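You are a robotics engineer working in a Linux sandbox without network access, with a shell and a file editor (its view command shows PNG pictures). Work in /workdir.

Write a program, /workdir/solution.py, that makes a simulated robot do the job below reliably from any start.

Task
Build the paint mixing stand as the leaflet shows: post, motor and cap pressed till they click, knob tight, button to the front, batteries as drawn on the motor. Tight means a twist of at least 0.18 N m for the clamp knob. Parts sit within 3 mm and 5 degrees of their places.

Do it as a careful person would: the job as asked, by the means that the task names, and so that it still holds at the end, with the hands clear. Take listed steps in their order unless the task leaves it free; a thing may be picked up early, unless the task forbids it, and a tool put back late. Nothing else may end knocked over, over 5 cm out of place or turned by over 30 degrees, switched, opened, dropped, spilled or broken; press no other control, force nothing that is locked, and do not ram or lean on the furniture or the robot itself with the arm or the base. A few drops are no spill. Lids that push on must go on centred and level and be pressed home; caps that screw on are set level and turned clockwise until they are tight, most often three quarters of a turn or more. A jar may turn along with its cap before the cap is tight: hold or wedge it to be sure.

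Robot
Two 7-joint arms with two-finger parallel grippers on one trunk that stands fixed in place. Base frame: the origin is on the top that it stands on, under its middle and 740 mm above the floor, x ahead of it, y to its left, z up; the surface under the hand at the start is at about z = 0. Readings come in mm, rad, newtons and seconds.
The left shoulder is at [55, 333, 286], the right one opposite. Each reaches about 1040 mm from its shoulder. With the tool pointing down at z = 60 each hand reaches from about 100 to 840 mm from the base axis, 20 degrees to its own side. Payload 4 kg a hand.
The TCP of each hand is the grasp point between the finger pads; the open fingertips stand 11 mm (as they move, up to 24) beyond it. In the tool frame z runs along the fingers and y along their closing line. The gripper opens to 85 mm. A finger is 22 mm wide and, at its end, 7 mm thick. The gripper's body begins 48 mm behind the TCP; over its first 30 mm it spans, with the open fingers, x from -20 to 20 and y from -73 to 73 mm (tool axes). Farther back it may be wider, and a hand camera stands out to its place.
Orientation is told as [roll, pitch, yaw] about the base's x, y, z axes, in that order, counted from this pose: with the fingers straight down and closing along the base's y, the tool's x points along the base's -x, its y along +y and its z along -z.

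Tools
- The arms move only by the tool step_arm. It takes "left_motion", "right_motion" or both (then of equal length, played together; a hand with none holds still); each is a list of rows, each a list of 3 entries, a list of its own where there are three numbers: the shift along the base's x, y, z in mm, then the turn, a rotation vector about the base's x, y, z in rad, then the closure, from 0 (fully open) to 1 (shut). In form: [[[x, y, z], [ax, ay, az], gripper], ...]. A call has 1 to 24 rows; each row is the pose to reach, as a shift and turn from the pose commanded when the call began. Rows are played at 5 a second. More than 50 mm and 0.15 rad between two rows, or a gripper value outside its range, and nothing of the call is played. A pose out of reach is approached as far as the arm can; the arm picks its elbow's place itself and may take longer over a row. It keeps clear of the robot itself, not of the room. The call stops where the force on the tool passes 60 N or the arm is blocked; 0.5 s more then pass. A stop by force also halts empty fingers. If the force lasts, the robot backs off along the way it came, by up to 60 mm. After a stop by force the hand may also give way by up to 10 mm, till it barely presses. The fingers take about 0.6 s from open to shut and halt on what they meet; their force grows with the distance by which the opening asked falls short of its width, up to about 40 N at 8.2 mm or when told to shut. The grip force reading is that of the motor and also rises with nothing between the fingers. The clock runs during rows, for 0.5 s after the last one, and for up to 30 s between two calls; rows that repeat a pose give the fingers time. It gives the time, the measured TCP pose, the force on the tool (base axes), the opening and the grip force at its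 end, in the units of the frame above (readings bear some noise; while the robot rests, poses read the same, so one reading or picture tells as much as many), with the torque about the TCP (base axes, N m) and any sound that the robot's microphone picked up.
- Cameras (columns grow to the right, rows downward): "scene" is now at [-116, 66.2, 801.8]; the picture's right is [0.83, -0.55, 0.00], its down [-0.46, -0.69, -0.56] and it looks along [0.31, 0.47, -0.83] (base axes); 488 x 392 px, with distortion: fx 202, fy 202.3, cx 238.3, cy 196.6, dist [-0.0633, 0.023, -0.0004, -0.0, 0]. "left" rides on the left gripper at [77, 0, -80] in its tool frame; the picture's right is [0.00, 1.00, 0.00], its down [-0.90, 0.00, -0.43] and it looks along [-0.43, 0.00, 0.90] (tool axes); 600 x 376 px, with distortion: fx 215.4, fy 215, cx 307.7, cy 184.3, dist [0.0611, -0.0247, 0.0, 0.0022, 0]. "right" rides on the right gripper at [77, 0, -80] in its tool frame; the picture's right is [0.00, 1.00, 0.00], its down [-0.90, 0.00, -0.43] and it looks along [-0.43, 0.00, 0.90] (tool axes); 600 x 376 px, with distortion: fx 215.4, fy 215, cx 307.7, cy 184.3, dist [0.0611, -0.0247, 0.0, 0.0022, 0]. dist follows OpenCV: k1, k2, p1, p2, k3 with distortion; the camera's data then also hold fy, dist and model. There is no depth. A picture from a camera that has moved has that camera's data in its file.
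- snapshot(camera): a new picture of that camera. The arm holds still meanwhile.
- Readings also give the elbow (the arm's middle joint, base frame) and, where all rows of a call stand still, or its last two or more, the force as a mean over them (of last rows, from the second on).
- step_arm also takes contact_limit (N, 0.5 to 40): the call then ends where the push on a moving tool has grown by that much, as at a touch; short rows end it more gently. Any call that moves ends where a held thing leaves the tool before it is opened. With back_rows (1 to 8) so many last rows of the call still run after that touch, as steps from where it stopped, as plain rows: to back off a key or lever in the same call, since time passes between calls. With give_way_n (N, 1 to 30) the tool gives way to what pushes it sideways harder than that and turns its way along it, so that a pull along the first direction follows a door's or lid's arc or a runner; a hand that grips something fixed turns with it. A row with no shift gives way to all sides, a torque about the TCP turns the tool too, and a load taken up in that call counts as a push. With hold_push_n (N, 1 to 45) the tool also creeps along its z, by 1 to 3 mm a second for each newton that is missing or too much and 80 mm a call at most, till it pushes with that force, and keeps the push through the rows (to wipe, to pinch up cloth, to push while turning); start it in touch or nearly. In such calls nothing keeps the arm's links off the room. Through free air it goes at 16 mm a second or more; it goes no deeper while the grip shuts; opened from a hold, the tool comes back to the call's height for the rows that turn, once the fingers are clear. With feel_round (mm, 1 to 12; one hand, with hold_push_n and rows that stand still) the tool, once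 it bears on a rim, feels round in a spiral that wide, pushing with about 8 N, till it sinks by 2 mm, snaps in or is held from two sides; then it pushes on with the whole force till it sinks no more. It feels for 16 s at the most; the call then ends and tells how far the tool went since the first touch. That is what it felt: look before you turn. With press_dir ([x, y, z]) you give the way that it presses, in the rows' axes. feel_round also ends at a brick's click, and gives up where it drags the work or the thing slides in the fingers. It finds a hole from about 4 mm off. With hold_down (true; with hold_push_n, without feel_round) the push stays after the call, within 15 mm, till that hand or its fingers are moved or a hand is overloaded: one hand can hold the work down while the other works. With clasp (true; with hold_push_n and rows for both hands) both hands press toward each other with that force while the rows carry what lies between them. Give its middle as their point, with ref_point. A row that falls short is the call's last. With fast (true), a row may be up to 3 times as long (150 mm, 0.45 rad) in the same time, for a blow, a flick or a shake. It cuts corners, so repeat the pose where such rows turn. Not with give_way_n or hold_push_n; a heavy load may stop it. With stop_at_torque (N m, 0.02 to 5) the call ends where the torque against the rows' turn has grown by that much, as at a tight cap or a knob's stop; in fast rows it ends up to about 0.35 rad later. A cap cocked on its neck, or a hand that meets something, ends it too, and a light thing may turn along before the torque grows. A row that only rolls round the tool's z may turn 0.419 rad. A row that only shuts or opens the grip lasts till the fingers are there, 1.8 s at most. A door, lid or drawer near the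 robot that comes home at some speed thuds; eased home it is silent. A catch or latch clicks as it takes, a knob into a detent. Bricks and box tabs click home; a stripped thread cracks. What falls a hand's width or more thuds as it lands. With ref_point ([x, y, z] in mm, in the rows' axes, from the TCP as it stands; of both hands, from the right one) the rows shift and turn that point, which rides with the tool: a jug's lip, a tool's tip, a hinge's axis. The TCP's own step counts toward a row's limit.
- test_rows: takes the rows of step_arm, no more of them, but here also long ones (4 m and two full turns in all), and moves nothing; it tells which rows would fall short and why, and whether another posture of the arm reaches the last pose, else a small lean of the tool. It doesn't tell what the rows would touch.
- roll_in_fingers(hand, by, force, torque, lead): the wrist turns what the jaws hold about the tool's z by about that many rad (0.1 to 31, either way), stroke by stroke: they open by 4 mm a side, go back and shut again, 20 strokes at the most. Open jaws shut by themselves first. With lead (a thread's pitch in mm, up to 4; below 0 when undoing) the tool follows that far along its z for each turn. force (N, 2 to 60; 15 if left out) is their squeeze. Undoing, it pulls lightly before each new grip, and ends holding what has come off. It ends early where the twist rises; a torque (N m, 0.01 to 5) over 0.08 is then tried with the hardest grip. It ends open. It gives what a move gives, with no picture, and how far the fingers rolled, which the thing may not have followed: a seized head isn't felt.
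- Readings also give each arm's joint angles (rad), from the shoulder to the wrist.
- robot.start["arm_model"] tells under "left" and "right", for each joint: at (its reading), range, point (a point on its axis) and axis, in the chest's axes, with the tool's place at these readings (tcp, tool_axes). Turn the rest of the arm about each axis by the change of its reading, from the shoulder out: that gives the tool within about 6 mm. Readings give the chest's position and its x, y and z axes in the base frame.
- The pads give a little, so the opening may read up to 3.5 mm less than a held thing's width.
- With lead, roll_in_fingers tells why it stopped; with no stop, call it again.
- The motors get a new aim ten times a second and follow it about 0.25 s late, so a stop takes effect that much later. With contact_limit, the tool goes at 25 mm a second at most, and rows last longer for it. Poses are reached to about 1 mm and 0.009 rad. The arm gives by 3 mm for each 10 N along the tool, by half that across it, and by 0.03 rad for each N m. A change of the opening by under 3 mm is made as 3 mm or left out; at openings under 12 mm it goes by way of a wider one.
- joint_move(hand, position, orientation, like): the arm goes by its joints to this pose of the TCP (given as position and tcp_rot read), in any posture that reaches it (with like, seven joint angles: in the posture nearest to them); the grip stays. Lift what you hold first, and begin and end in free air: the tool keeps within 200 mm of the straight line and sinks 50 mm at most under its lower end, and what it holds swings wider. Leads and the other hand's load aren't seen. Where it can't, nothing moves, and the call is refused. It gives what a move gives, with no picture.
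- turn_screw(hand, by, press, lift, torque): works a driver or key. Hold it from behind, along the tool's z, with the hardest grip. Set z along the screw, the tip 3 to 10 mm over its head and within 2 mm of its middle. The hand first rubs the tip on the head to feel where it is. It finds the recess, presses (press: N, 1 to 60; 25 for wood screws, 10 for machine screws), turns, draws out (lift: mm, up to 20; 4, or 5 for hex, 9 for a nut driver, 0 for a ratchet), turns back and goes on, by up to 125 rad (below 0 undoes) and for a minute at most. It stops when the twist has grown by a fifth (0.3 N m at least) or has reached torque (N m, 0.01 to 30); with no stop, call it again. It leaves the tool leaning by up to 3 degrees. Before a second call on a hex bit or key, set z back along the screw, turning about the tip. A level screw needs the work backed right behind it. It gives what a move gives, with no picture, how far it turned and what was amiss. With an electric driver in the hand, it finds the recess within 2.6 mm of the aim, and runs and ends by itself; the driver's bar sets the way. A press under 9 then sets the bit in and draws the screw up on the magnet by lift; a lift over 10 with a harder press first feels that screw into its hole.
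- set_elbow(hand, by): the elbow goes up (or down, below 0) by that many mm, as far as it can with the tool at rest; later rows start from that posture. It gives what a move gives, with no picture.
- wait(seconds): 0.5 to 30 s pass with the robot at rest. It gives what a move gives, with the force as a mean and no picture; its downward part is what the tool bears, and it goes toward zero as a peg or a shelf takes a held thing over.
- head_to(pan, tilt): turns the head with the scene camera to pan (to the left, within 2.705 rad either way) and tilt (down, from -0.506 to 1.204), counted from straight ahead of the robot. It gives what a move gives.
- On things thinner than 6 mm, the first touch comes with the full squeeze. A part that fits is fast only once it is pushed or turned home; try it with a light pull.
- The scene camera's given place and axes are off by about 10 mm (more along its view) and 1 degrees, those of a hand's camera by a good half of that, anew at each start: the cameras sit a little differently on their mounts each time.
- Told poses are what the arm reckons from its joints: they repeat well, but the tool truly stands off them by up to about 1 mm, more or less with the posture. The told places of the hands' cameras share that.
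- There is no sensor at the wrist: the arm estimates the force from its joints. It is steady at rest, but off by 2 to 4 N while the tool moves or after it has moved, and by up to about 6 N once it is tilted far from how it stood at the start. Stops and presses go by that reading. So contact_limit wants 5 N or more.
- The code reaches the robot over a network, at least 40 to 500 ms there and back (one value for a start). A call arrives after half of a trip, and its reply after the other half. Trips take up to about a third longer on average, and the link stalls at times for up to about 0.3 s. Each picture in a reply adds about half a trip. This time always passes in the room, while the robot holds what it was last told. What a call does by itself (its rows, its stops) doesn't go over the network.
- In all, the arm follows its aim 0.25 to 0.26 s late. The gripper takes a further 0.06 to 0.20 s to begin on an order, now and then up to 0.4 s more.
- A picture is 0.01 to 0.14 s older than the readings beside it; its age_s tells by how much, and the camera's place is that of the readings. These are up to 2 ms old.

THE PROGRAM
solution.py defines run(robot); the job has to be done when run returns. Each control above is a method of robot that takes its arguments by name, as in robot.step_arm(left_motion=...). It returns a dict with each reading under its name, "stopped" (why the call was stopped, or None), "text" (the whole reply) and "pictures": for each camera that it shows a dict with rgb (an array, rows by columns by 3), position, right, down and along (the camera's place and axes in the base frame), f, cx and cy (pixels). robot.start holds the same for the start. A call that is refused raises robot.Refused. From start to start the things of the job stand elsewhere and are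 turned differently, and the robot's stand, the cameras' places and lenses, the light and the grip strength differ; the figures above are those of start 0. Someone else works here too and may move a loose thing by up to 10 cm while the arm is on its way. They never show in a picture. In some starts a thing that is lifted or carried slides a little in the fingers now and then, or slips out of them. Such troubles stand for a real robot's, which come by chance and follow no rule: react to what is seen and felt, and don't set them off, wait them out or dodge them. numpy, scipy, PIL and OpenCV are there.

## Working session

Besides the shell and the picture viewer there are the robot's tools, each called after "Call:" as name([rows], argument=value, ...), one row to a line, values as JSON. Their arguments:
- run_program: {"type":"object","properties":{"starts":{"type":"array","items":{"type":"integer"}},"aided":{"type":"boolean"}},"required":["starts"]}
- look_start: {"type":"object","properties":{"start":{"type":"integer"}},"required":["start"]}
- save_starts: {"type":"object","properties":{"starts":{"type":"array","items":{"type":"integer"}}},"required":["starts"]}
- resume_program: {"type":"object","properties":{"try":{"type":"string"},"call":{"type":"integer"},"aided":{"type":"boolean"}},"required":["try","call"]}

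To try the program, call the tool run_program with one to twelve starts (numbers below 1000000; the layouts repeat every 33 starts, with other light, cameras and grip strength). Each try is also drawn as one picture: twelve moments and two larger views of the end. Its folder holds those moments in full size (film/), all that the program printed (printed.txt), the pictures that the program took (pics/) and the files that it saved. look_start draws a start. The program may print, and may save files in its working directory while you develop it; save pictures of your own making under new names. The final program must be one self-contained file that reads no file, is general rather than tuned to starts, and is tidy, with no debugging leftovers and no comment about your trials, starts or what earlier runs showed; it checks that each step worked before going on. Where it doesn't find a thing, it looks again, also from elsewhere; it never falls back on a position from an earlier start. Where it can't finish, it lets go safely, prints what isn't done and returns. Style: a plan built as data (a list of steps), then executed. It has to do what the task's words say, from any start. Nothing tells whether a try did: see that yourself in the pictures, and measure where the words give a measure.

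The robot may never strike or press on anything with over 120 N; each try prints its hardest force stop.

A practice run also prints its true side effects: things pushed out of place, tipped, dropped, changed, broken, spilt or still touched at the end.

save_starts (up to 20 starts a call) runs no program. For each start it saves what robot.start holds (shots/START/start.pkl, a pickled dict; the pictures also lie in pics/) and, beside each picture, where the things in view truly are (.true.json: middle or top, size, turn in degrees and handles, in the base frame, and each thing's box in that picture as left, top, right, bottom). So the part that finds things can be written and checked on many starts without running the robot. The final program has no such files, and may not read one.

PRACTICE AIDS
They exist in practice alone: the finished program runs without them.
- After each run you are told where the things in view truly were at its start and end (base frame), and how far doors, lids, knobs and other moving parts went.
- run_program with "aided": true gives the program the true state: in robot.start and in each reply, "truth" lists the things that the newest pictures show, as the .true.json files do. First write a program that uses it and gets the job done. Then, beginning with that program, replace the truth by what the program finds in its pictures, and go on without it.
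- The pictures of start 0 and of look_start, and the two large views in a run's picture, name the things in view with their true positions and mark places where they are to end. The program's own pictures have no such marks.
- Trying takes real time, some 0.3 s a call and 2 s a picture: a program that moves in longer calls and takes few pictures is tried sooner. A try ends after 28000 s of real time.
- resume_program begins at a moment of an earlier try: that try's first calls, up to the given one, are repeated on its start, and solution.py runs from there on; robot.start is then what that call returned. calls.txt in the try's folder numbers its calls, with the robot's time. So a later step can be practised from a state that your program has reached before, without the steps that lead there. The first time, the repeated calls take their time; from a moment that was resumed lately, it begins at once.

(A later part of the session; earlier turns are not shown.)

```bash
cd /workdir && cat src/d_view.py src/e_kin.py src/f_world.py
```

```text
# ----------------------------------------------------------------------------
# Pictures, and fitting shapes to their edges
# ----------------------------------------------------------------------------

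CAMERA_MOUNT = pose((77, 0, -80), np.array(
    [[0, -math.cos(0.445), -math.sin(0.445)], [1, 0, 0], [0, -math.sin(0.445), math.cos(0.445)]]))


class View:
    """One picture of a hand's camera, with its lens and the robot as it stood."""

    def __init__(self, picture, side, tool, opening, spheres):
        self.rgb = np.asarray(picture['rgb'], np.float32)
        self.smooth = cv2.GaussianBlur(self.rgb, (0, 0), 0.6)
        self.focal = np.array([picture['f'], picture.get('fy', picture['f'])], float)
        self.centre = np.array([picture['cx'], picture['cy']], float)
        self.dist = np.array(picture.get('dist', np.zeros(5)), float)
        self.camera = tool @ CAMERA_MOUNT
        self.side, self.tool, self.opening, self.spheres = side, tool, opening, spheres
        self.blocked = np.zeros(self.rgb.shape[:2], bool)

    def mount(self, correction, margin):
        """Corrects the camera's pose, and blocks out the robot with a margin in mm."""
        self.camera = self.tool @ CAMERA_MOUNT @ correction
        mask = np.zeros(self.rgb.shape[:2], np.uint8)
        pads, links, body = gripper(round(min(self.opening, FULL_OPENING)))
        ball = unit(np.array(list(itertools.product((-1, -0.4, 0.4, 1), repeat=3))))
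        hulls = [apply(self.tool, solid.skin(12))[:, None] + margin * ball[::3] for solid in pads + links + body[:2]]
        hulls += [sphere[:3] + (sphere[3] + margin) * ball for sphere in self.spheres]
        for hull in hulls:
            local = apply(inverse(self.camera), hull.reshape(-1, 3))
            local = local[local[:, 2] > 5]
            if len(local) > 2:
                cv2.fillConvexPoly(mask, cv2.convexHull(np.rint(self.pixels(local)).astype(np.int32)), 1)
        self.blocked = mask > 0
        return self

    def pixels(self, local):
        """Pixels of points given in the camera's own frame."""
        depth = np.maximum(local[..., 2], 1.0)
        x, y = local[..., 0] / depth, local[..., 1] / depth
        r = np.minimum(x * x + y * y, 3.2)
        k1, k2, p1, p2, k3 = self.dist
        gain = 1 + r * (k1 + r * (k2 + r * k3))
        a, b = np.clip(x, -2, 2), np.clip(y, -2, 2)
        u = x * gain + 2 * p1 * a * b + p2 * (r + 2 * a * a)
        v = y * gain + p1 * (r + 2 * b * b) + 2 * p2 * a * b
        return np.stack([u, v], -1) * self.focal + self.centre

    def project(self, points, camera=None):
        """Pixels of base-frame points, and whether each lies in the clear part of the picture."""
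        local = apply(inverse(self.camera if camera is None else camera), points)
        uv = self.pixels(local)
        height, width = self.blocked.shape
        u, v = np.rint(uv[..., 0]).astype(int), np.rint(uv[..., 1]).astype(int)
        seen = (local[..., 2] > 15) & (u > 2) & (u < width - 3) & (v > 2) & (v < height - 3)
        seen &= ~self.blocked[np.clip(v, 0, height - 1), np.clip(u, 0, width - 1)]
        return uv, seen

    def sample(self, image, uv):
        flat = np.asarray(uv, np.float32).reshape(-1, 2)
        padded = np.pad(flat, ((0, -len(flat) % 512), (0, 0))).reshape(-1, 512, 2)
        values = cv2.remap(image, padded, None, cv2.INTER_LINEAR, borderMode=cv2.BORDER_REPLICATE)
        return values.reshape((-1,) + image.shape[2:])[:len(flat)].reshape(uv.shape[:-1] + image.shape[2:])


@dataclass
class Marks:
    """Points on the visible edges of a shape, each with the picture's edges found across it."""
    edge: np.ndarray
    along: np.ndarray
    points: np.ndarray
    normal: np.ndarray
    found: np.ndarray
    strength: np.ndarray
    weight: np.ndarray


def mark_edges(view, camera, shape, T, reach, screens=None, spacing=5.0):
    """Looks for picture edges within reach pixels of the shape's edges at pose T."""
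    to_camera = inverse(camera) @ T
    eye = inverse(to_camera)[:3, 3]
    facing = np.einsum('ekj,ej->ek', shape.normals, eye - shape.ends.mean(1)) > 0
    shown = np.flatnonzero(np.where(shape.sharp, facing.any(1), facing[:, 0] != facing[:, 1]))
    ends = view.pixels(apply(to_camera, shape.ends[shown]))
    length = np.minimum(np.linalg.norm(ends[:, 1] - ends[:, 0], axis=1), 400)
    count = np.where(length > 1.2, np.maximum(1, np.rint(length / spacing)), 0).astype(int)
    edge = np.repeat(shown, count)
    along = (np.arange(len(edge)) - np.repeat(np.cumsum(count) - count, count) + 0.5) / np.repeat(count, count)
    span = np.repeat(length / np.maximum(count, 1), count)
    direction = shape.ends[edge, 1] - shape.ends[edge, 0]
    points = shape.ends[edge, 0] + along[:, None] * direction
    uv, keep = view.project(apply(T, points), camera)
    keep[keep] = ~hidden(eye, points[keep], shape.triangles)
    if screens is not None:
        keep[keep] = ~hidden(camera[:3, 3], apply(T, points[keep]), screens, margin=1.5)
    if not keep.any():
        return None
    edge, along, points, uv, span, direction = (a[keep] for a in (edge, along, points, uv, span, direction))
    tangent = unit(view.pixels(apply(to_camera, points + 0.1 * unit(direction))) - uv)
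    normal = tangent[:, ::-1] * [1, -1]

    offsets = np.arange(-math.ceil(reach) - 1.5, math.ceil(reach) + 1.6, 0.5)
    sideways = np.linspace(-0.4, 0.4, 5)[None, :, None] * span[:, None, None] * tangent[:, None]
    grid = uv[:, None, None] + sideways[:, :, None] + offsets[None, None, :, None] * normal[:, None, None]
    profile = view.sample(view.smooth, grid).mean(1)
    slope = np.linalg.norm(profile[:, 2:] - profile[:, :-2], axis=2)
    left, middle, right = slope[:, :-2], slope[:, 1:-1], slope[:, 2:]
    peak = np.where((middle >= left) & (middle > right), middle, 0)
    place = offsets[2:-2] + 0.25 * (left - right) / np.minimum(left - 2 * middle + right, -1e-6)
    best = np.argsort(-peak, axis=1)[:, :4]
    found = np.take_along_axis(place, best, 1) + np.einsum('ij,ij->i', uv, normal)[:, None]

    between = uv[None] - uv[:, None]
    across = np.abs(np.einsum('ijk,ik->ij', between, normal))
    crowded = ((np.abs(np.einsum('ijk,ik->ij', between, tangent)) < 0.6 * spacing)
               & (np.abs(tangent @ tangent.T) > 0.9) & (across > 0.7) & (across < 2.6) & (edge[None] != edge[:, None])
               & (np.abs(np.einsum('ijk,ik->ij', between, tangent)) < 3 * across))
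    weight = np.minimum(span / spacing, 1.0) * np.where(crowded.any(1), 0.15, 1.0)
    return Marks(edge, along, points, normal, found, np.take_along_axis(peak, best, 1), weight)


def match(marks, uv, spread):
    """For marks now lying at uv: the offset to the likeliest picture edge, and how far to trust it."""
    offset = marks.found - np.einsum('ij,ij->i', uv, marks.normal)[:, None]
    clear = marks.strength ** 2 / (marks.strength ** 2 + 5.0 ** 2)
    likely = clear * (marks.strength + 1e-6) ** 0.3 * np.exp(-0.5 * (offset / spread) ** 2)
    pick = np.argmax(likely, axis=1)[:, None]
    offset, clear = np.take_along_axis(offset, pick, 1)[:, 0], np.take_along_axis(clear, pick, 1)[:, 0]
    return offset, clear * np.exp(-0.5 * (offset / spread) ** 2)


class Unknown:
    """A pose to be found: thought to be T, give or take sigma (mm, degrees) along and about the axes of a frame on it."""

    def __init__(self, T, sigma, frame=np.eye(4)):
        self.origin, self.back = T @ frame, inverse(frame)
        self.scale = np.r_[sigma[:3], np.radians(sigma[3:])].astype(float)
        self.x = np.zeros(6)

    @property
    def frame(self):
        return self.origin @ nudge(self.x * self.scale)

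    @property
    def pose(self):
        return self.frame @ self.back


@dataclass
class Sighting:
    """A shape in a view. Its pose is the place's, seen from carrier; errors are unknown moves of the camera."""
    view: View
    shape: Shape
    place: Unknown
    screens: np.ndarray = None
    errors: tuple = ()
    carrier: np.ndarray = field(default_factory=lambda: np.eye(4))
    marks: Marks = None
    support: float = 0.0
    count: float = 0.0

    @property
    def camera(self):
        return functools.reduce(np.matmul, [error.pose for error in self.errors], self.view.camera)

    def linearise(self, spread):
        """The marks' offsets from the picture's edges, their weights, and their slopes for each unknown."""
        marks, from_carrier = self.marks, inverse(self.camera) @ self.carrier
        local = apply(from_carrier @ self.place.pose, marks.points)
        uv = self.view.pixels(local)
        across = np.einsum('ikj,ij->ik', self.view.pixels(local[:, None] + 0.01 * np.eye(3)) - uv[:, None],
                           marks.normal) / 0.01
        frame = from_carrier @ self.place.frame
        slopes = [np.c_[across @ frame[:3, :3], np.cross(local - frame[:3, 3], across) @ frame[:3, :3]] * self.place.scale]
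        slopes += [-np.c_[across, np.cross(local, across)] * error.scale for error in self.errors]
        offset, trust = match(marks, uv, spread)
        self.support, self.count = marks.weight @ match(marks, uv, 0.8)[1], marks.weight.sum()
        return offset, marks.weight * trust / max(spread, 0.6) ** 2, np.concatenate(slopes, 1)


def adjust(sightings, reaches):
    """Moves the unknowns till the shapes' edges lie on those of the pictures. Returns the share that do."""
    unknowns = list(dict.fromkeys(u for s in sightings for u in (s.place, *s.errors)))
    for reach in reaches:
        for s in sightings:
            s.marks = mark_edges(s.view, s.camera, s.shape, s.carrier @ s.place.pose, reach, s.screens)
            s.support = s.count = 0.0
        for spread in np.geomspace(0.7 * reach, 0.3 * reach, 4):
            information, pull = np.eye(6 * len(unknowns)), -np.concatenate([u.x for u in unknowns])
            for s in (s for s in sightings if s.marks):
                offset, weight, slope = s.linearise(spread)
                index = np.concatenate([6 * unknowns.index(u) + np.arange(6) for u in (s.place, *s.errors)])
                information[np.ix_(index, index)] += slope.T @ (slope * weight[:, None])
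                pull[index] += slope.T @ (weight * offset)
            for unknown, step in zip(unknowns, np.linalg.solve(information, pull).reshape(-1, 6)):
                unknown.x = unknown.x + step
    return sum(s.support for s in sightings) / max(sum(s.count for s in sightings), 1e-6)
# ----------------------------------------------------------------------------
# The arms' kinematics
# ----------------------------------------------------------------------------

class Chain:
    """One arm's joints, for many postures at a time."""

    def __init__(self, model, chest):
        self.at = np.array(model['at'], float)
        self.low, self.high = np.array(model['range'], float).T
        self.points = apply(chest, model['point'])
        self.axes = unit(np.array(model['axis'], float)) @ chest[:3, :3].T
        axes = Rotation.from_matrix(np.array(model['tool_axes'], float).T).as_matrix()
        self.tool = chest @ pose(model['tcp'], axes)
        self.cross = np.array([np.cross(np.eye(3), axis) for axis in self.axes])
        self.shoulder = self.points[1]

    def forward(self, q):
        """The tool's poses, and each joint's point and axis."""
        R, t = np.tile(np.eye(3), (len(q), 1, 1)), np.zeros((len(q), 3))
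        points, axes = [], []
        for angle, point, axis, K in zip((q - self.at).T, self.points, self.axes, self.cross):
            points.append(R @ point + t)
            axes.append(R @ axis)
            R = R @ (np.eye(3) + np.sin(angle)[:, None, None] * K + (1 - np.cos(angle))[:, None, None] * (K @ K))
            t = points[-1] - R @ point
        T = np.tile(np.eye(4), (len(q), 1, 1))
        T[:, :3, :3], T[:, :3, 3] = R @ self.tool[:3, :3], R @ self.tool[:3, 3] + t
        return T, np.stack(points, 1), np.stack(axes, 1)

    def solve(self, goals, q, rounds=4):
        """The postures nearest to q that reach the goals, and whether they do."""
        for k in range(rounds + 1):
            T, points, axes = self.forward(q)
            twist = Rotation.from_matrix(goals[:, :3, :3] @ T[:, :3, :3].transpose(0, 2, 1)).as_rotvec()
            error = np.c_[(goals[:, :3, 3] - T[:, :3, 3]) / 300, twist]
            if k == rounds:
                return q, np.linalg.norm(error, axis=1) < 6e-3
            J = np.concatenate([np.cross(axes, T[:, None, :3, 3] - points) / 300, axes], 2)
            step = (J @ np.linalg.solve(J.transpose(0, 2, 1) @ J + 2e-4 * np.eye(6), error[..., None]))[..., 0]
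            q = q + step / np.maximum(1, np.abs(step).max(1, keepdims=True) / 0.5)

    def postures(self, goals):
        """Elbow-up postures that reach the goals, and whether they do."""
        wrist = wrist_of(goals) - self.shoulder
        upper, fore = (np.linalg.norm(self.points[k + 2] - self.points[k]) for k in (1, 3))
        far = np.linalg.norm(wrist, axis=1)
        q = np.zeros((len(goals), 7))
        q[:, 3] = np.arccos(np.clip((far ** 2 - upper ** 2 - fore ** 2) / (2 * upper * fore), -0.99, 0.99))
        q[:, 1] = np.arccos(wrist[:, 2] / far) - np.arctan2(fore * np.sin(q[:, 3]), upper + fore * np.cos(q[:, 3]))
        q[:, 0] = np.arctan2(wrist[:, 1], wrist[:, 0]) * np.sign(self.axes[0][2])
        _, _, axes = self.forward(q)
        forearm = axes[:, 4] * np.sign(self.axes[6] @ self.tool[:3, 2])
        q[:, 5] = np.arccos(np.clip(np.einsum('ij,ij->i', forearm, goals[:, :3, 2]), -1, 1))
        q[:, 4] = angle_about(axes[:, 4], axes[:, 5], np.cross(forearm, goals[:, :3, 2]))
        T, _, axes = self.forward(q)
        q[:, 6] = angle_about(axes[:, 6], T[:, :3, 0], goals[:, :3, 0])
        q, reached = self.solve(goals, q)
        q[:, 6] = (q[:, 6] + math.pi) % (2 * math.pi) - math.pi
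        return q, reached

    def slack(self, q):
        """How far each posture is from its nearest joint stop, or from a stretched elbow or wrist."""
        room = np.minimum(q - self.low, self.high - q)
        room[:, 3] = np.minimum(3 * room[:, 3], q[:, 3] - 0.3)
        room[:, 5] = 2 * np.minimum(room[:, 5], q[:, 5])
        room[:, 6] *= 0.8
        return room.min(1)

    def links(self, q):
        """Centres of spheres that cover the upper arm and the forearm."""
        _, points, _ = self.forward(q)
        shoulder, elbow, wrist = (points[:, [k]] for k in (1, 3, 5))
        share = np.linspace(0, 1, 7)[1:, None]
        return np.concatenate([shoulder + share * (elbow - shoulder), elbow + share * (wrist - elbow)], 1)

    def spheres(self, q, with_hand=True):
        """Rows of centre and radius that cover the arm in one posture."""
        links = self.links(q[None])[0]
        hand = apply(self.forward(q[None])[0][0], HAND_SPHERES[:, :3])
        arm = np.c_[links, np.full(len(links), LINK_RADIUS)]
        return np.r_[arm, np.c_[hand, HAND_SPHERES[:, 3]]] if with_hand else arm


def wrist_of(tools):
    return tools[..., :3, 3] - tools[..., :3, 2] * WRIST_BEHIND


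def angle_about(axis, a, b):
    return np.arctan2(np.einsum('ij,ij->i', axis, np.cross(a, b)), np.einsum('ij,ij->i', a, b))


def tool_pose(position, yaw=0.0, pitch=0.0, roll=0.0):
    return shift(*position) @ turn(Z, yaw) @ turn(Y, pitch) @ turn(X, roll) @ pose(axes=TOOL_DOWN)
# ----------------------------------------------------------------------------
# What stands on the table
# ----------------------------------------------------------------------------

CELL = 10.0
GRID_LOW, GRID_HIGH = np.array([-80.0, -520.0]), np.array([720.0, 800.0])
TALLEST = 275.0


@dataclass(eq=False)
class Thing:
    kind: Kind
    pose: np.ndarray
    fitted: bool = False

    @property
    def middle(self):
        return apply(self.pose, self.kind.middle)


class Clutter:
    """All that is not part of the kit, as a height over each cell of the table."""

    def __init__(self, heights, bare):
        self.heights, self.bare = heights, bare
        levels = (np.arange(45) + 0.5) * CELL
        filled = levels < heights[..., None]
        away = ndimage.distance_transform_edt(~filled) - 0.5 if filled.any() else np.full(filled.shape, 99.0)
        self.field = (away * CELL).astype(np.float32)

    @staticmethod
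    def cells():
        lines = [np.arange(low + CELL / 2, high, CELL) for low, high in zip(GRID_LOW, GRID_HIGH)]
        return np.stack(np.meshgrid(*lines, indexing='ij'), -1)

    @classmethod
    def unknown(cls):
        shape = cls.cells().shape[:2]
        return cls(np.full(shape, TALLEST), np.zeros(shape, bool))

    def distance(self, points):
        index = (points - np.r_[GRID_LOW, 0]) / CELL - 0.5
        above = np.maximum(points[:, 2] - CELL * self.field.shape[2], 0)
        return ndimage.map_coordinates(self.field, index.T, order=1, mode='nearest') + above


@dataclass
class World:
    things: list
    clutter: Clutter
    spheres: np.ndarray = field(default_factory=lambda: np.zeros((0, 4)))

    def without(self, *gone):
        return World([thing for thing in self.things if thing not in gone], self.clutter, self.spheres)

    def plus(self, *more):
        return World(self.things + list(more), self.clutter, self.spheres)

    def among(self, spheres):
        return World(self.things, self.clutter, spheres)

    def distance(self, points, enough, trunk=TRUNK + SHOULDERS):
        """How far points are from everything, exact up to enough; the table's height is known best."""
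        least = np.minimum(self.clutter.distance(points), 2.5 * points[:, 2])
        bodies = [(thing.middle, thing.kind.radius, thing.pose, thing.kind.solids) for thing in self.things]
        bodies += [(solid.pose[:3, 3], np.linalg.norm(solid.half), np.eye(4), [solid]) for solid in trunk]
        square = np.einsum('ij,ij->i', points, points)
        for middle, radius, T, solids in bodies:
            near = np.flatnonzero(square - 2 * points @ middle + middle @ middle < (radius + enough) ** 2)
            if len(near):
                least[near] = np.minimum(least[near], distance_to(solids, apply(inverse(T), points[near])))
        for *middle, radius in self.spheres:
            away = np.sqrt(np.maximum(square - 2 * points @ middle + np.dot(middle, middle), 0))
            least = np.minimum(least, away - radius)
        return least

    def free_spots(self, count):
        """Places on the bare table that lie farthest from all things, and apart from each other."""
        cells = Clutter.cells()
        room = ndimage.distance_transform_edt(self.clutter.bare) * CELL
        points = np.c_[cells.reshape(-1, 2), np.zeros(room.size)]
        for thing in self.things:
            outline = apply(thing.pose, thing.kind.skin)[::3, :2]
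            room = np.minimum(room, cKDTree(outline).query(points[:, :2])[0].reshape(room.shape))
        room = np.minimum(room, distance_to(TRUNK, points + 20 * Z).reshape(room.shape) - 25)
        merit = np.where(room > 38, np.minimum(room, 85) - 0.12 * np.abs(cells[..., 0] - 290), -np.inf)
        merit[(cells[..., 0] < 130) | (cells[..., 0] > 480) | (cells[..., 1] < -220)] = -np.inf
        spots = []
        while len(spots) < count and np.isfinite(merit.max()):
            best = np.unravel_index(np.argmax(merit), merit.shape)
            spots.append(cells[best])
            merit[np.linalg.norm(cells - cells[best], axis=-1) < 70] = -np.inf
        return spots
```

```bash
cd /workdir && cat src/g_hand.py src/h_plan.py src/i_see.py
```

```text
# ----------------------------------------------------------------------------
# Moving a hand
# ----------------------------------------------------------------------------

ROW_MM, ROW_DEGREES, CALL_ROWS = 44.0, 7.8, 22


class Setback(Exception):
    """Something went wrong that another attempt may put right."""


class Link:
    """The robot, with its newest readings and the sounds heard so far."""

    def __init__(self, robot):
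        self.robot, self.readings, self.sounds = robot, dict(robot.start), []

    def call(self, control, **arguments):
        try:
            reply = getattr(self.robot, control)(**arguments)
        except self.robot.Refused as refusal:
            raise Setback(f'{control} was refused: {refusal}') from refusal
        self.readings.update(reply)
        self.sounds += [line for line in reply['text'].splitlines() if line.startswith('heard')]
        return reply


def line(A, B):
    mm, degrees = gap(A, B)
    return np.array([blend(A, B, t) for t in np.linspace(0, 1, 2 + int(max(mm / 15, degrees / 4)))])


def paced(leg, pace):
    """Runs of rows along a leg of poses; each run starts and ends gently and fits into one call."""
    steps = np.array([gap(A, B) for A, B in zip(leg, leg[1:])]).reshape(-1, 2) / [ROW_MM, ROW_DEGREES] / pace
    along = np.r_[0, np.cumsum(steps.max(1))]
    if along[-1] < 1e-3:
        return []
    runs = math.ceil(along[-1] / (CALL_ROWS - 2))
    rows = np.arange(math.ceil(along[-1] / runs + 1.6))
    speed = np.minimum(np.minimum(rows + 1, len(rows) - rows) / 2.5, 1)
    marks = (np.arange(runs)[:, None] + np.cumsum(speed) / speed.sum()) * along[-1] / runs
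    index = np.minimum(np.interp(marks, along, np.arange(len(leg))), len(leg) - 1 - 1e-9)
    return [[blend(leg[int(i)], leg[int(i) + 1], i % 1) for i in run] for run in index]


class Hand:
    def __init__(self, link, side):
        self.link, self.side = link, side
        chest = pose(link.readings['chest position'], np.array(link.readings['chest axes'], float).T)
        self.chain = Chain(link.readings['arm_model'][side], chest)
        self.aim, self.asked = self.tool, min(self.opening, FULL_OPENING)
        self.load = self.grasp = None

    def read(self, name):
        return np.array(self.link.readings[f'{self.side}_{name}'], float)

    @property
    def tool(self):
        return pose(self.read('position'), Rotation.from_euler('xyz', self.read('tcp_rot')).as_matrix() @ TOOL_DOWN)

    @property
    def joints(self):
        return self.read('joint angles')

    @property
    def opening(self):
        return float(self.read('width'))

    def command(self, control, **arguments):
        """A control that moves this hand in a way of its own."""
        reply = self.link.call(control, hand=self.side, **arguments)
        self.aim = self.tool
        return reply

    def play(self, poses, **options):
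        """One call through the poses. Returns why it stopped early, or None."""
        closure = 1 - self.asked / FULL_OPENING
        rows = [[(T[:3, 3] - self.aim[:3, 3]).tolist(), rotation_between(self.aim, T).tolist(), closure] for T in poses]
        stopped = self.link.call('step_arm', **{f'{self.side}_motion': rows}, **options)['stopped']
        astray = stopped or 'hold_push_n' in options or gap(poses[-1], self.tool)[0] > 2.5
        self.aim = self.tool if astray else blend(poses[-1], self.tool, 0.3)
        return stopped

    def follow(self, legs, pace=1.0, **options):
        """Goes along the legs. Returns why it stopped early, or None."""
        calls = [[]]
        for run in (run for leg in legs for run in paced(leg, pace)):
            if len(calls[-1]) + len(run) > CALL_ROWS:
                calls.append([])
            calls[-1] += run
        for poses in filter(None, calls):
            stopped = self.play(poses, **options)
            if stopped:
                return stopped
        return None

    def go(self, goal, pace=1.0, **options):
        return self.follow([line(self.aim, goal)], pace, **options)

    def stay(self, rows=2, **options):
        return self.play([self.aim] * rows, **options)

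    def press(self, force, rows, **options):
        """Pushes straight down for a while."""
        return self.stay(rows, hold_push_n=force, press_dir=[0.0, 0.0, -1.0], **options)

    def open_to(self, opening):
        opening = float(np.clip(opening, 0, FULL_OPENING))
        if abs(opening - self.asked) > 1:
            self.asked = opening
            self.stay()
# ----------------------------------------------------------------------------
# Planning: paths, places to look from, grips
# ----------------------------------------------------------------------------

LEAST_SLACK, LEAST_ROOM = 0.1, 1.5
APPROACHES = ((7.0, False), (7.0, True), (4.0, False), (4.0, True))
EXTRA_CARRY = 0.6
STAND_OFF = 75.0
PARKING = {'left': (150, 690, 390), 'right': (320, -600, 390)}


@dataclass
class Hold:
    """A pose of the tool at a part, with the opening to come or go with and the pose to come from or go to."""
    tool: np.ndarray
    opening: float
    stand_off: np.ndarray


@dataclass
class Carry:
    """One hand's way with a part, from picking it up to putting it down."""
    hand: Hand
    grip: Grip
    pick: Hold
    place: Hold
    merit: float


def raised(T, height):
    return shift(z=height) @ T


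def stand_off(tool, upward, distance):
    return raised(tool, distance) if upward else tool @ shift(z=-distance)


def height_to_clear(world, kind, T):
    """How far a part at pose T has to rise to be clear of what it stands in or among."""
    heights = np.arange(30, 181, 10)
    room = kind.cloud.clearance(np.array([raised(T, h) for h in heights]), world.distance, 15)
    return float(heights[np.argmax(room >= min(12, room.max()))])


class Reach:
    """What one hand can do in a world, the other hand being parked or in the posture given."""

    def __init__(self, hand, other, world, posture=None):
        self.hand, self.chain = hand, hand.chain
        self.world = world.among(other.chain.spheres(parked(other) if posture is None else posture))

    def slack(self, tools):
        q, reached = self.chain.postures(tools)
        return q, np.where(reached, self.chain.slack(q), -1.0)

    def room(self, tools, q, opening, load=None, enough=12.0):
        """The least clearance of the gripper, the arm and the load (a kind and its grasp) at each tool pose."""
        least = gripper_cloud(round(min(opening, FULL_OPENING))).clearance(tools, self.world.distance, enough)
        links = self.chain.links(q)
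        away = self.world.distance(links[:, 2:].reshape(-1, 3), LINK_RADIUS + enough, TRUNK)
        least = np.minimum(least, away.reshape(len(q), -1).min(1) - LINK_RADIUS)
        hand = HAND_SPHERES[:, :3] @ tools[:, :3, :3].transpose(0, 2, 1) + tools[:, None, :3, 3]
        own = np.linalg.norm(hand[:, :, None] - links[:, None, :5], axis=-1) - HAND_SPHERES[:, 3:] - LINK_RADIUS
        least = np.minimum(least, own.min((1, 2)) + 10)
        if load:
            least = np.minimum(least, load[0].cloud.clearance(tools @ load[1], self.world.distance, enough))
        return least

    def rise(self, start, level):
        """Poses from start up to a level, as far as the arm can; a stretched arm draws in as it rises."""
        tools = np.array([raised(start, h) for h in np.arange(0, max(level - start[2, 3], 0) + 1, 15)])
        wrist = wrist_of(tools) - self.chain.shoulder
        reach = max(np.linalg.norm(wrist[0]), 690)
        allowed = np.sqrt(np.maximum(reach ** 2 - wrist[:, 2] ** 2, 0)) / np.linalg.norm(wrist[:, :2], axis=1)
        tools[:, :2, 3] -= wrist[:, :2] * np.maximum(1 - allowed, 0)[:, None]
        q, slack = self.slack(tools)
        fine = (slack >= min(slack[0], 0.15) - 0.03) & (np.abs(q - q[0]).max(1) < 2)
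        count = max(int(np.cumprod(fine).sum()), 1)
        return tools[:count], q[:count]

    def swings(self, A, B, qa, qb, level):
        """Ways from A to B by turning the joints evenly: straight, or by a high posture halfway."""
        halfway = (qa + qb) / 2
        halfway[1:6] = 0.15, 0, 1.45, 0, 1.54
        for corners in ([qa, qb], [qa, halfway, qb]):
            q = np.concatenate([np.linspace(a, b, 2 + int(np.abs(a - b).max() / 0.05))[k > 0:]
                                for k, (a, b) in enumerate(zip(corners, corners[1:]))])
            tools = self.chain.forward(q)[0]
            tools[0], tools[-1] = A, B
            if level:
                tools = kept_level(tools)
                q, slack = self.slack(tools)
                if slack[1:-1].min(initial=1) < 0.05 or np.abs(np.diff(q, axis=0)).max() > 1:
                    continue
            yield tools, q

    def path(self, start, goal, opening, load=None, wrist=None):
        """Legs of poses that lead from start to goal clear of everything, or None."""
        best, best_room = None, 8.0
        tried = set()
        for level in (0, 120, 190, 260, 330, 400, 470):
            (up, qu), (down, qd) = self.rise(start, level), self.rise(goal, level)
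            if (len(up), len(down)) in tried:
                continue
            tried.add((len(up), len(down)))
            if wrist is not None:
                qu[:, 6] += np.rint((wrist - qu[0, 6]) / (2 * math.pi)) * 2 * math.pi
            ends = [self.room(tools, q, opening, load) for tools, q in ((up, qu), (down, qd))]
            if any(room.min() < min(room[0], 6) - 2 for room in ends):
                continue
            for swing, q in self.swings(up[-1], down[-1], qu[-1], qd[-1], load and load[0].level):
                room = self.room(swing, q, opening, load, 25).min()
                if room > best_room + 3:
                    best, best_room = [up, swing, down[::-1]], room
                if best_room > 21:
                    return best
        return best

    def rate(self, kind, T, tools, widths):
        """How good each tool pose is for taking or leaving a part at T, and the best of the APPROACHES to it."""
        lift = height_to_clear(self.world, kind, T)
        merit, approach = np.full(len(tools), -np.inf), np.zeros(len(tools), int)
        slack, q = np.ones(len(tools)), np.zeros((len(tools), 7))

        def reachable(stage, at):
            there, here = self.slack(stage[at])
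            return np.where(np.abs(there - q[at]).max(1) < 2, here, -1)

        def narrowed(at, room, stages, opening):
            for stage in stages:
                if len(at):
                    room[at] = np.minimum(room[at], self.room(stage[at], q[at], opening))
                    at = at[room[at] > LEAST_ROOM]
            return at

        at = np.flatnonzero(tools[:, 2, 2] < 0.1)
        if len(at):
            q[at], slack[at] = self.slack(tools[at])
        for width in np.unique(widths[at]):
            room = np.full(len(tools), 12.0)
            stages = [tools, raised(tools, lift / 2), raised(tools, lift)]
            fine = narrowed(at[(widths[at] == width) & (slack[at] > LEAST_SLACK)], room, stages, width)
            if len(fine):
                slack[fine] = np.minimum(slack[fine], reachable(stages[-1], fine))
            for k, (finger_gap, upward) in enumerate(APPROACHES):
                stages = [stand_off(tools, upward, distance) for distance in (0, 15, 40, STAND_OFF)]
                wide, free = width + 2 * finger_gap, np.minimum(room, finger_gap + 3)
                left = fine[(slack[fine] > LEAST_SLACK) & (merit[fine] < 2.3)]
                if upward:
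                    left = left[tools[left, 2, 2] > -0.99]
                    for stage in stages[1:]:
                        left = left[gripper_cloud(round(wide)).clearance(
                            inverse(T) @ stage[left], lambda points, _: distance_to(kind.solids, points), 2) > 1]
                left = narrowed(left, free, stages, wide)
                if len(left):
                    least = np.minimum(slack[left], reachable(stages[-1], left))
                    value = (4 - 6 / (free[left] + 1) - 0.2 / (np.maximum(least, 0) + 0.05)
                             - 1.6 * np.abs(1 + tools[left, 2, 2]) ** 0.7 - 0.3 * upward)
                    better = (value > merit[left]) & (least > LEAST_SLACK)
                    merit[left[better]], approach[left[better]] = value[better], k
        return merit, approach


def vantages(point, distance):
    """Poses of the tool whose camera has a point in the clear part of its picture."""
    tools = np.array([tool_pose((0, 0, 0), yaw, pitch) for yaw in range(0, 360, 30) for pitch in (-28, -14, 0, 18)])
    cameras = tools @ CAMERA_MOUNT
    sights = unit(cameras[:, :3, 2] - 0.25 * cameras[:, :3, 1])
    tools[:, :3, 3] = point - distance * sights - cameras[:, :3, 3]
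    return tools, sights


def kept_level(tools):
    """The same path of the wrist, the tool only turning about the vertical."""
    turned = tools[:, :3, :3] @ tools[0, :3, :3].T
    yaw = np.unwrap(np.arctan2(turned[:, 1, 0] - turned[:, 0, 1], turned[:, 0, 0] + turned[:, 1, 1]))
    level = np.array([turn(Z, math.degrees(a)) @ tools[0] for a in yaw])
    rest = rotation_between(level[-1], tools[-1])
    level = np.array([nudge(np.r_[0, 0, 0, rest * t]) @ T for t, T in zip(np.linspace(0, 1, len(level)), level)])
    level[:, :3, 3] = wrist_of(tools) + level[:, :3, 2] * WRIST_BEHIND
    return level


def parked(hand):
    """The posture in which a hand waits, its wrist rolled as it is now."""
    q = hand.chain.postures(tool_pose(PARKING[hand.side], 90)[None])[0][0]
    q[6] = np.clip(hand.joints[6], -2.4, 2.4)
    return q


class Stop:
    """A part at rest in a world, and how well each hand and grip could hold it there."""

    def __init__(self, reaches, kind, T, wanted):
        self.reaches, self.kind, self.pose = reaches, kind, T
        self.tools = T @ kind.spins @ np.array([grip.tool for grip in kind.grips])[:, None]
        self.merit = np.full((len(reaches),) + self.tools.shape[:2], -np.inf)
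        self.approach = np.zeros(self.merit.shape, int)
        widths = np.array([grip.width for grip in kind.grips])
        for k, (reach, mine) in enumerate(zip(reaches, np.broadcast_to(wanted, self.merit.shape[:2]))):
            if mine.any():
                rated = reach.rate(kind, T, self.tools[mine].reshape(-1, 4, 4), np.repeat(widths[mine], kind.symmetry))
                self.merit[k, mine], self.approach[k, mine] = (a.reshape(-1, kind.symmetry) for a in rated)
        self.best = self.merit.max(2)

    def holds(self, hand, grip, count=2):
        merit = self.merit[hand, grip]
        for spin in np.argsort(-merit)[:min(count, np.isfinite(merit).sum())]:
            finger_gap, upward = APPROACHES[self.approach[hand, grip, spin]]
            tool = self.tools[grip, spin]
            yield Hold(tool, self.kind.grips[grip].width + 2 * finger_gap, stand_off(tool, upward, STAND_OFF))

    def links(self, other):
        """The merit of a carry from here to the other stop, for each hand and grip."""
        costs = [grip.cost for grip in self.kind.grips]
        return 0.8 * np.minimum(self.best, other.best) + 0.2 * np.maximum(self.best, other.best) - costs

    def carry_to(self, other):
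        """The best carry to the other stop for which there is a path, or None."""
        merits = self.links(other)
        for index in np.argsort(-merits.ravel())[:min(3, np.isfinite(merits).sum())]:
            hand, k = np.unravel_index(index, merits.shape)
            reach, grip = other.reaches[hand], self.kind.grips[k]
            heights = [height_to_clear(stop.reaches[hand].world, self.kind, stop.pose) for stop in (self, other)]
            for pick, place in itertools.product(self.holds(hand, k), other.holds(hand, k)):
                if reach.path(raised(pick.tool, heights[0]), raised(place.tool, heights[1]),
                              grip.width, (self.kind, inverse(grip.tool))):
                    return Carry(reach.hand, grip, pick, place, merits[hand, k])
        return None


def plan_carries(hands, world, thing, target, later=None, shunned=()):
    """The carries that bring a thing to its target, by way of free spots where it must; [] if there is no way.

    With later, a world to come, the thing is only put down where it can be fetched from in that world."""
    kind = thing.kind
    now, then = ([Reach(hand, other, w.without(thing)) for hand, other in (hands, hands[::-1])]
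                 for w in (world, later or world))
    source = Stop(now, kind, thing.pose, [[(hand, grip) not in shunned for grip in kind.grips] for hand in hands])
    goal = Stop(then, kind, target, [grip.fits for grip in kind.grips])
    direct = None if later else source.carry_to(goal)
    ceiling = min(source.best.max(), goal.best.max())
    if not np.isfinite(ceiling) or (direct and direct.merit > ceiling - EXTRA_CARRY):
        return [direct] if direct else []

    def stops(reaches, rests, wanted):
        return [Stop(reaches, kind, shift(*spot) @ turn(Z, yaw) @ rest, wanted) for spot in spots for rest in rests
                for yaw in range(0, 360 // kind.symmetry if abs(rest[2, 2]) > 0.99 else 360, 30)]

    def merit(a, b):
        return a.links(b).max()

    def best_of(ways):
        scored = [(min(merits) + 0.1 * np.mean(merits) - EXTRA_CARRY * (len(merits) - 1), way) for merits, way in ways]
        for score, way in sorted(scored, key=lambda item: -item[0])[:8]:
            carries = np.isfinite(score) and [a.carry_to(b) for a, b in way]
            if carries and all(carries):
                return score, carries
        return -np.inf, []

    spots = world.plus(*(later.things if later else ())).free_spots(8)
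    firm = [rest for rest in kind.rests if abs(rest[2, 2] - target[2, 2]) < 0.1]
    lasts = [(stop, merit(stop, goal)) for stop in stops(then, firm, np.isfinite(goal.best))]
    lasts = [(Stop(now, kind, stop.pose, True), stop, value) for stop, value in lasts if np.isfinite(value)]
    found = [(1.1 * direct.merit, [direct]) if direct else (-np.inf, []),
             best_of([([merit(source, a), last], [(source, a), (b, goal)]) for a, b, last in lasts])]
    if max(score for score, _ in found) < min(ceiling, 2.5) - 2 * EXTRA_CARRY:
        rest = max(kind.rests, key=lambda rest: rest[2, :3] @ thing.pose[2, :3])
        firsts = [(stop, merit(source, stop)) for stop in stops(now, [rest], True)]
        found.append(best_of([([first, merit(stop, a), last], [(source, stop), (stop, a), (b, goal)])
                              for stop, first in firsts if np.isfinite(first) for a, b, last in lasts]))
    return max(found, key=lambda item: item[0])[1]
# ----------------------------------------------------------------------------
# Seeing: measuring things whose place is roughly known
# ----------------------------------------------------------------------------

MOUNT_SIGMA = (6, 6, 6, 0.7, 0.7, 0.7)
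POSTURE_SIGMA = (0.35, 0.35, 0.35, 0.05, 0.05, 0.05)
GRASP_SIGMA = (1.5, 0.4, 0.8, 0.4, 3, 0.8)


def on_table(mm, degrees):
    return mm, mm, 0.4, 0.1, 0.1, degrees


def place_of(thing, sigma):
    """A thing's pose as an unknown, with sigma along and about the base's axes."""
    return Unknown(thing.pose, sigma, inverse(thing.pose) @ shift(*thing.middle))


def screens(view, thing, others):
    """The triangles of those other things that may stand in front of a thing."""
    eye, found = view.camera[:3, 3], [np.zeros((0, 3, 3))]
    sight = thing.middle - eye
    for other in others:
        share = np.clip((other.middle - eye) @ sight / (sight @ sight), 0, 1)
        apart = np.linalg.norm(eye + share * sight - other.middle)
        if other is not thing and apart < other.kind.radius + share * thing.kind.radius:
            found.append(apply(other.pose, other.kind.shape.triangles))
    return np.concatenate(found)


class Eyes:
    def __init__(self, link, hands):
        self.link, self.hands = link, hands
        self.mounts = {hand.side: np.eye(4) for hand in hands}
        self.margin = 8.0

    def snap(self, hand):
        picture = self.link.call('snapshot', camera=hand.side)['pictures'][hand.side]
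        spheres = np.concatenate([each.chain.spheres(each.joints, each is not hand) for each in self.hands])
        return View(picture, hand.side, hand.tool, hand.opening, spheres).mount(self.mounts[hand.side], self.margin)

    def calibrate(self, views, things):
        """Finds how the cameras sit on their mounts, together with the places of the things."""
        errors = {side: Unknown(np.eye(4), MOUNT_SIGMA) for side in self.mounts}
        places = {thing: place_of(thing, on_table(5, 4)) for thing in things}
        sightings = []
        for view in views:
            shake = Unknown(np.eye(4), POSTURE_SIGMA)
            sightings += [Sighting(view, thing.kind.shape, place, screens(view, thing, things), (errors[view.side], shake))
                          for thing, place in places.items() if view.project(thing.middle)[1]]
        support = adjust(sightings, (12, 8, 5, 3, 2, 2))
        for thing, place in places.items():
            thing.pose = place.pose
        self.mounts, self.margin = {side: self.mounts[side] @ errors[side].pose for side in errors}, 1.5
        for view in views:
            view.mount(self.mounts[view.side], self.margin)
        return support

    @staticmethod
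    def measure(thing, views, things, sigma, reaches):
        """The pose at which a thing fits the views best, and the share of its edges that they show there."""
        place = place_of(thing, sigma)
        support = adjust([Sighting(view, thing.kind.shape, place, screens(view, thing, things)) for view in views], reaches)
        return place.pose, support

    @staticmethod
    def measure_load(hand, view, things, sigma=GRASP_SIGMA, reaches=(6, 4, 2.5, 2)):
        """The same for the thing in a hand: its pose in the tool frame."""
        grasp = Unknown(hand.grasp, sigma, inverse(hand.grasp))
        hand.load.pose = view.tool @ hand.grasp
        sighting = Sighting(view, hand.load.kind.shape, grasp, screens(view, hand.load, things), carrier=view.tool)
        support = adjust([sighting], reaches)
        return grasp.pose, support
```

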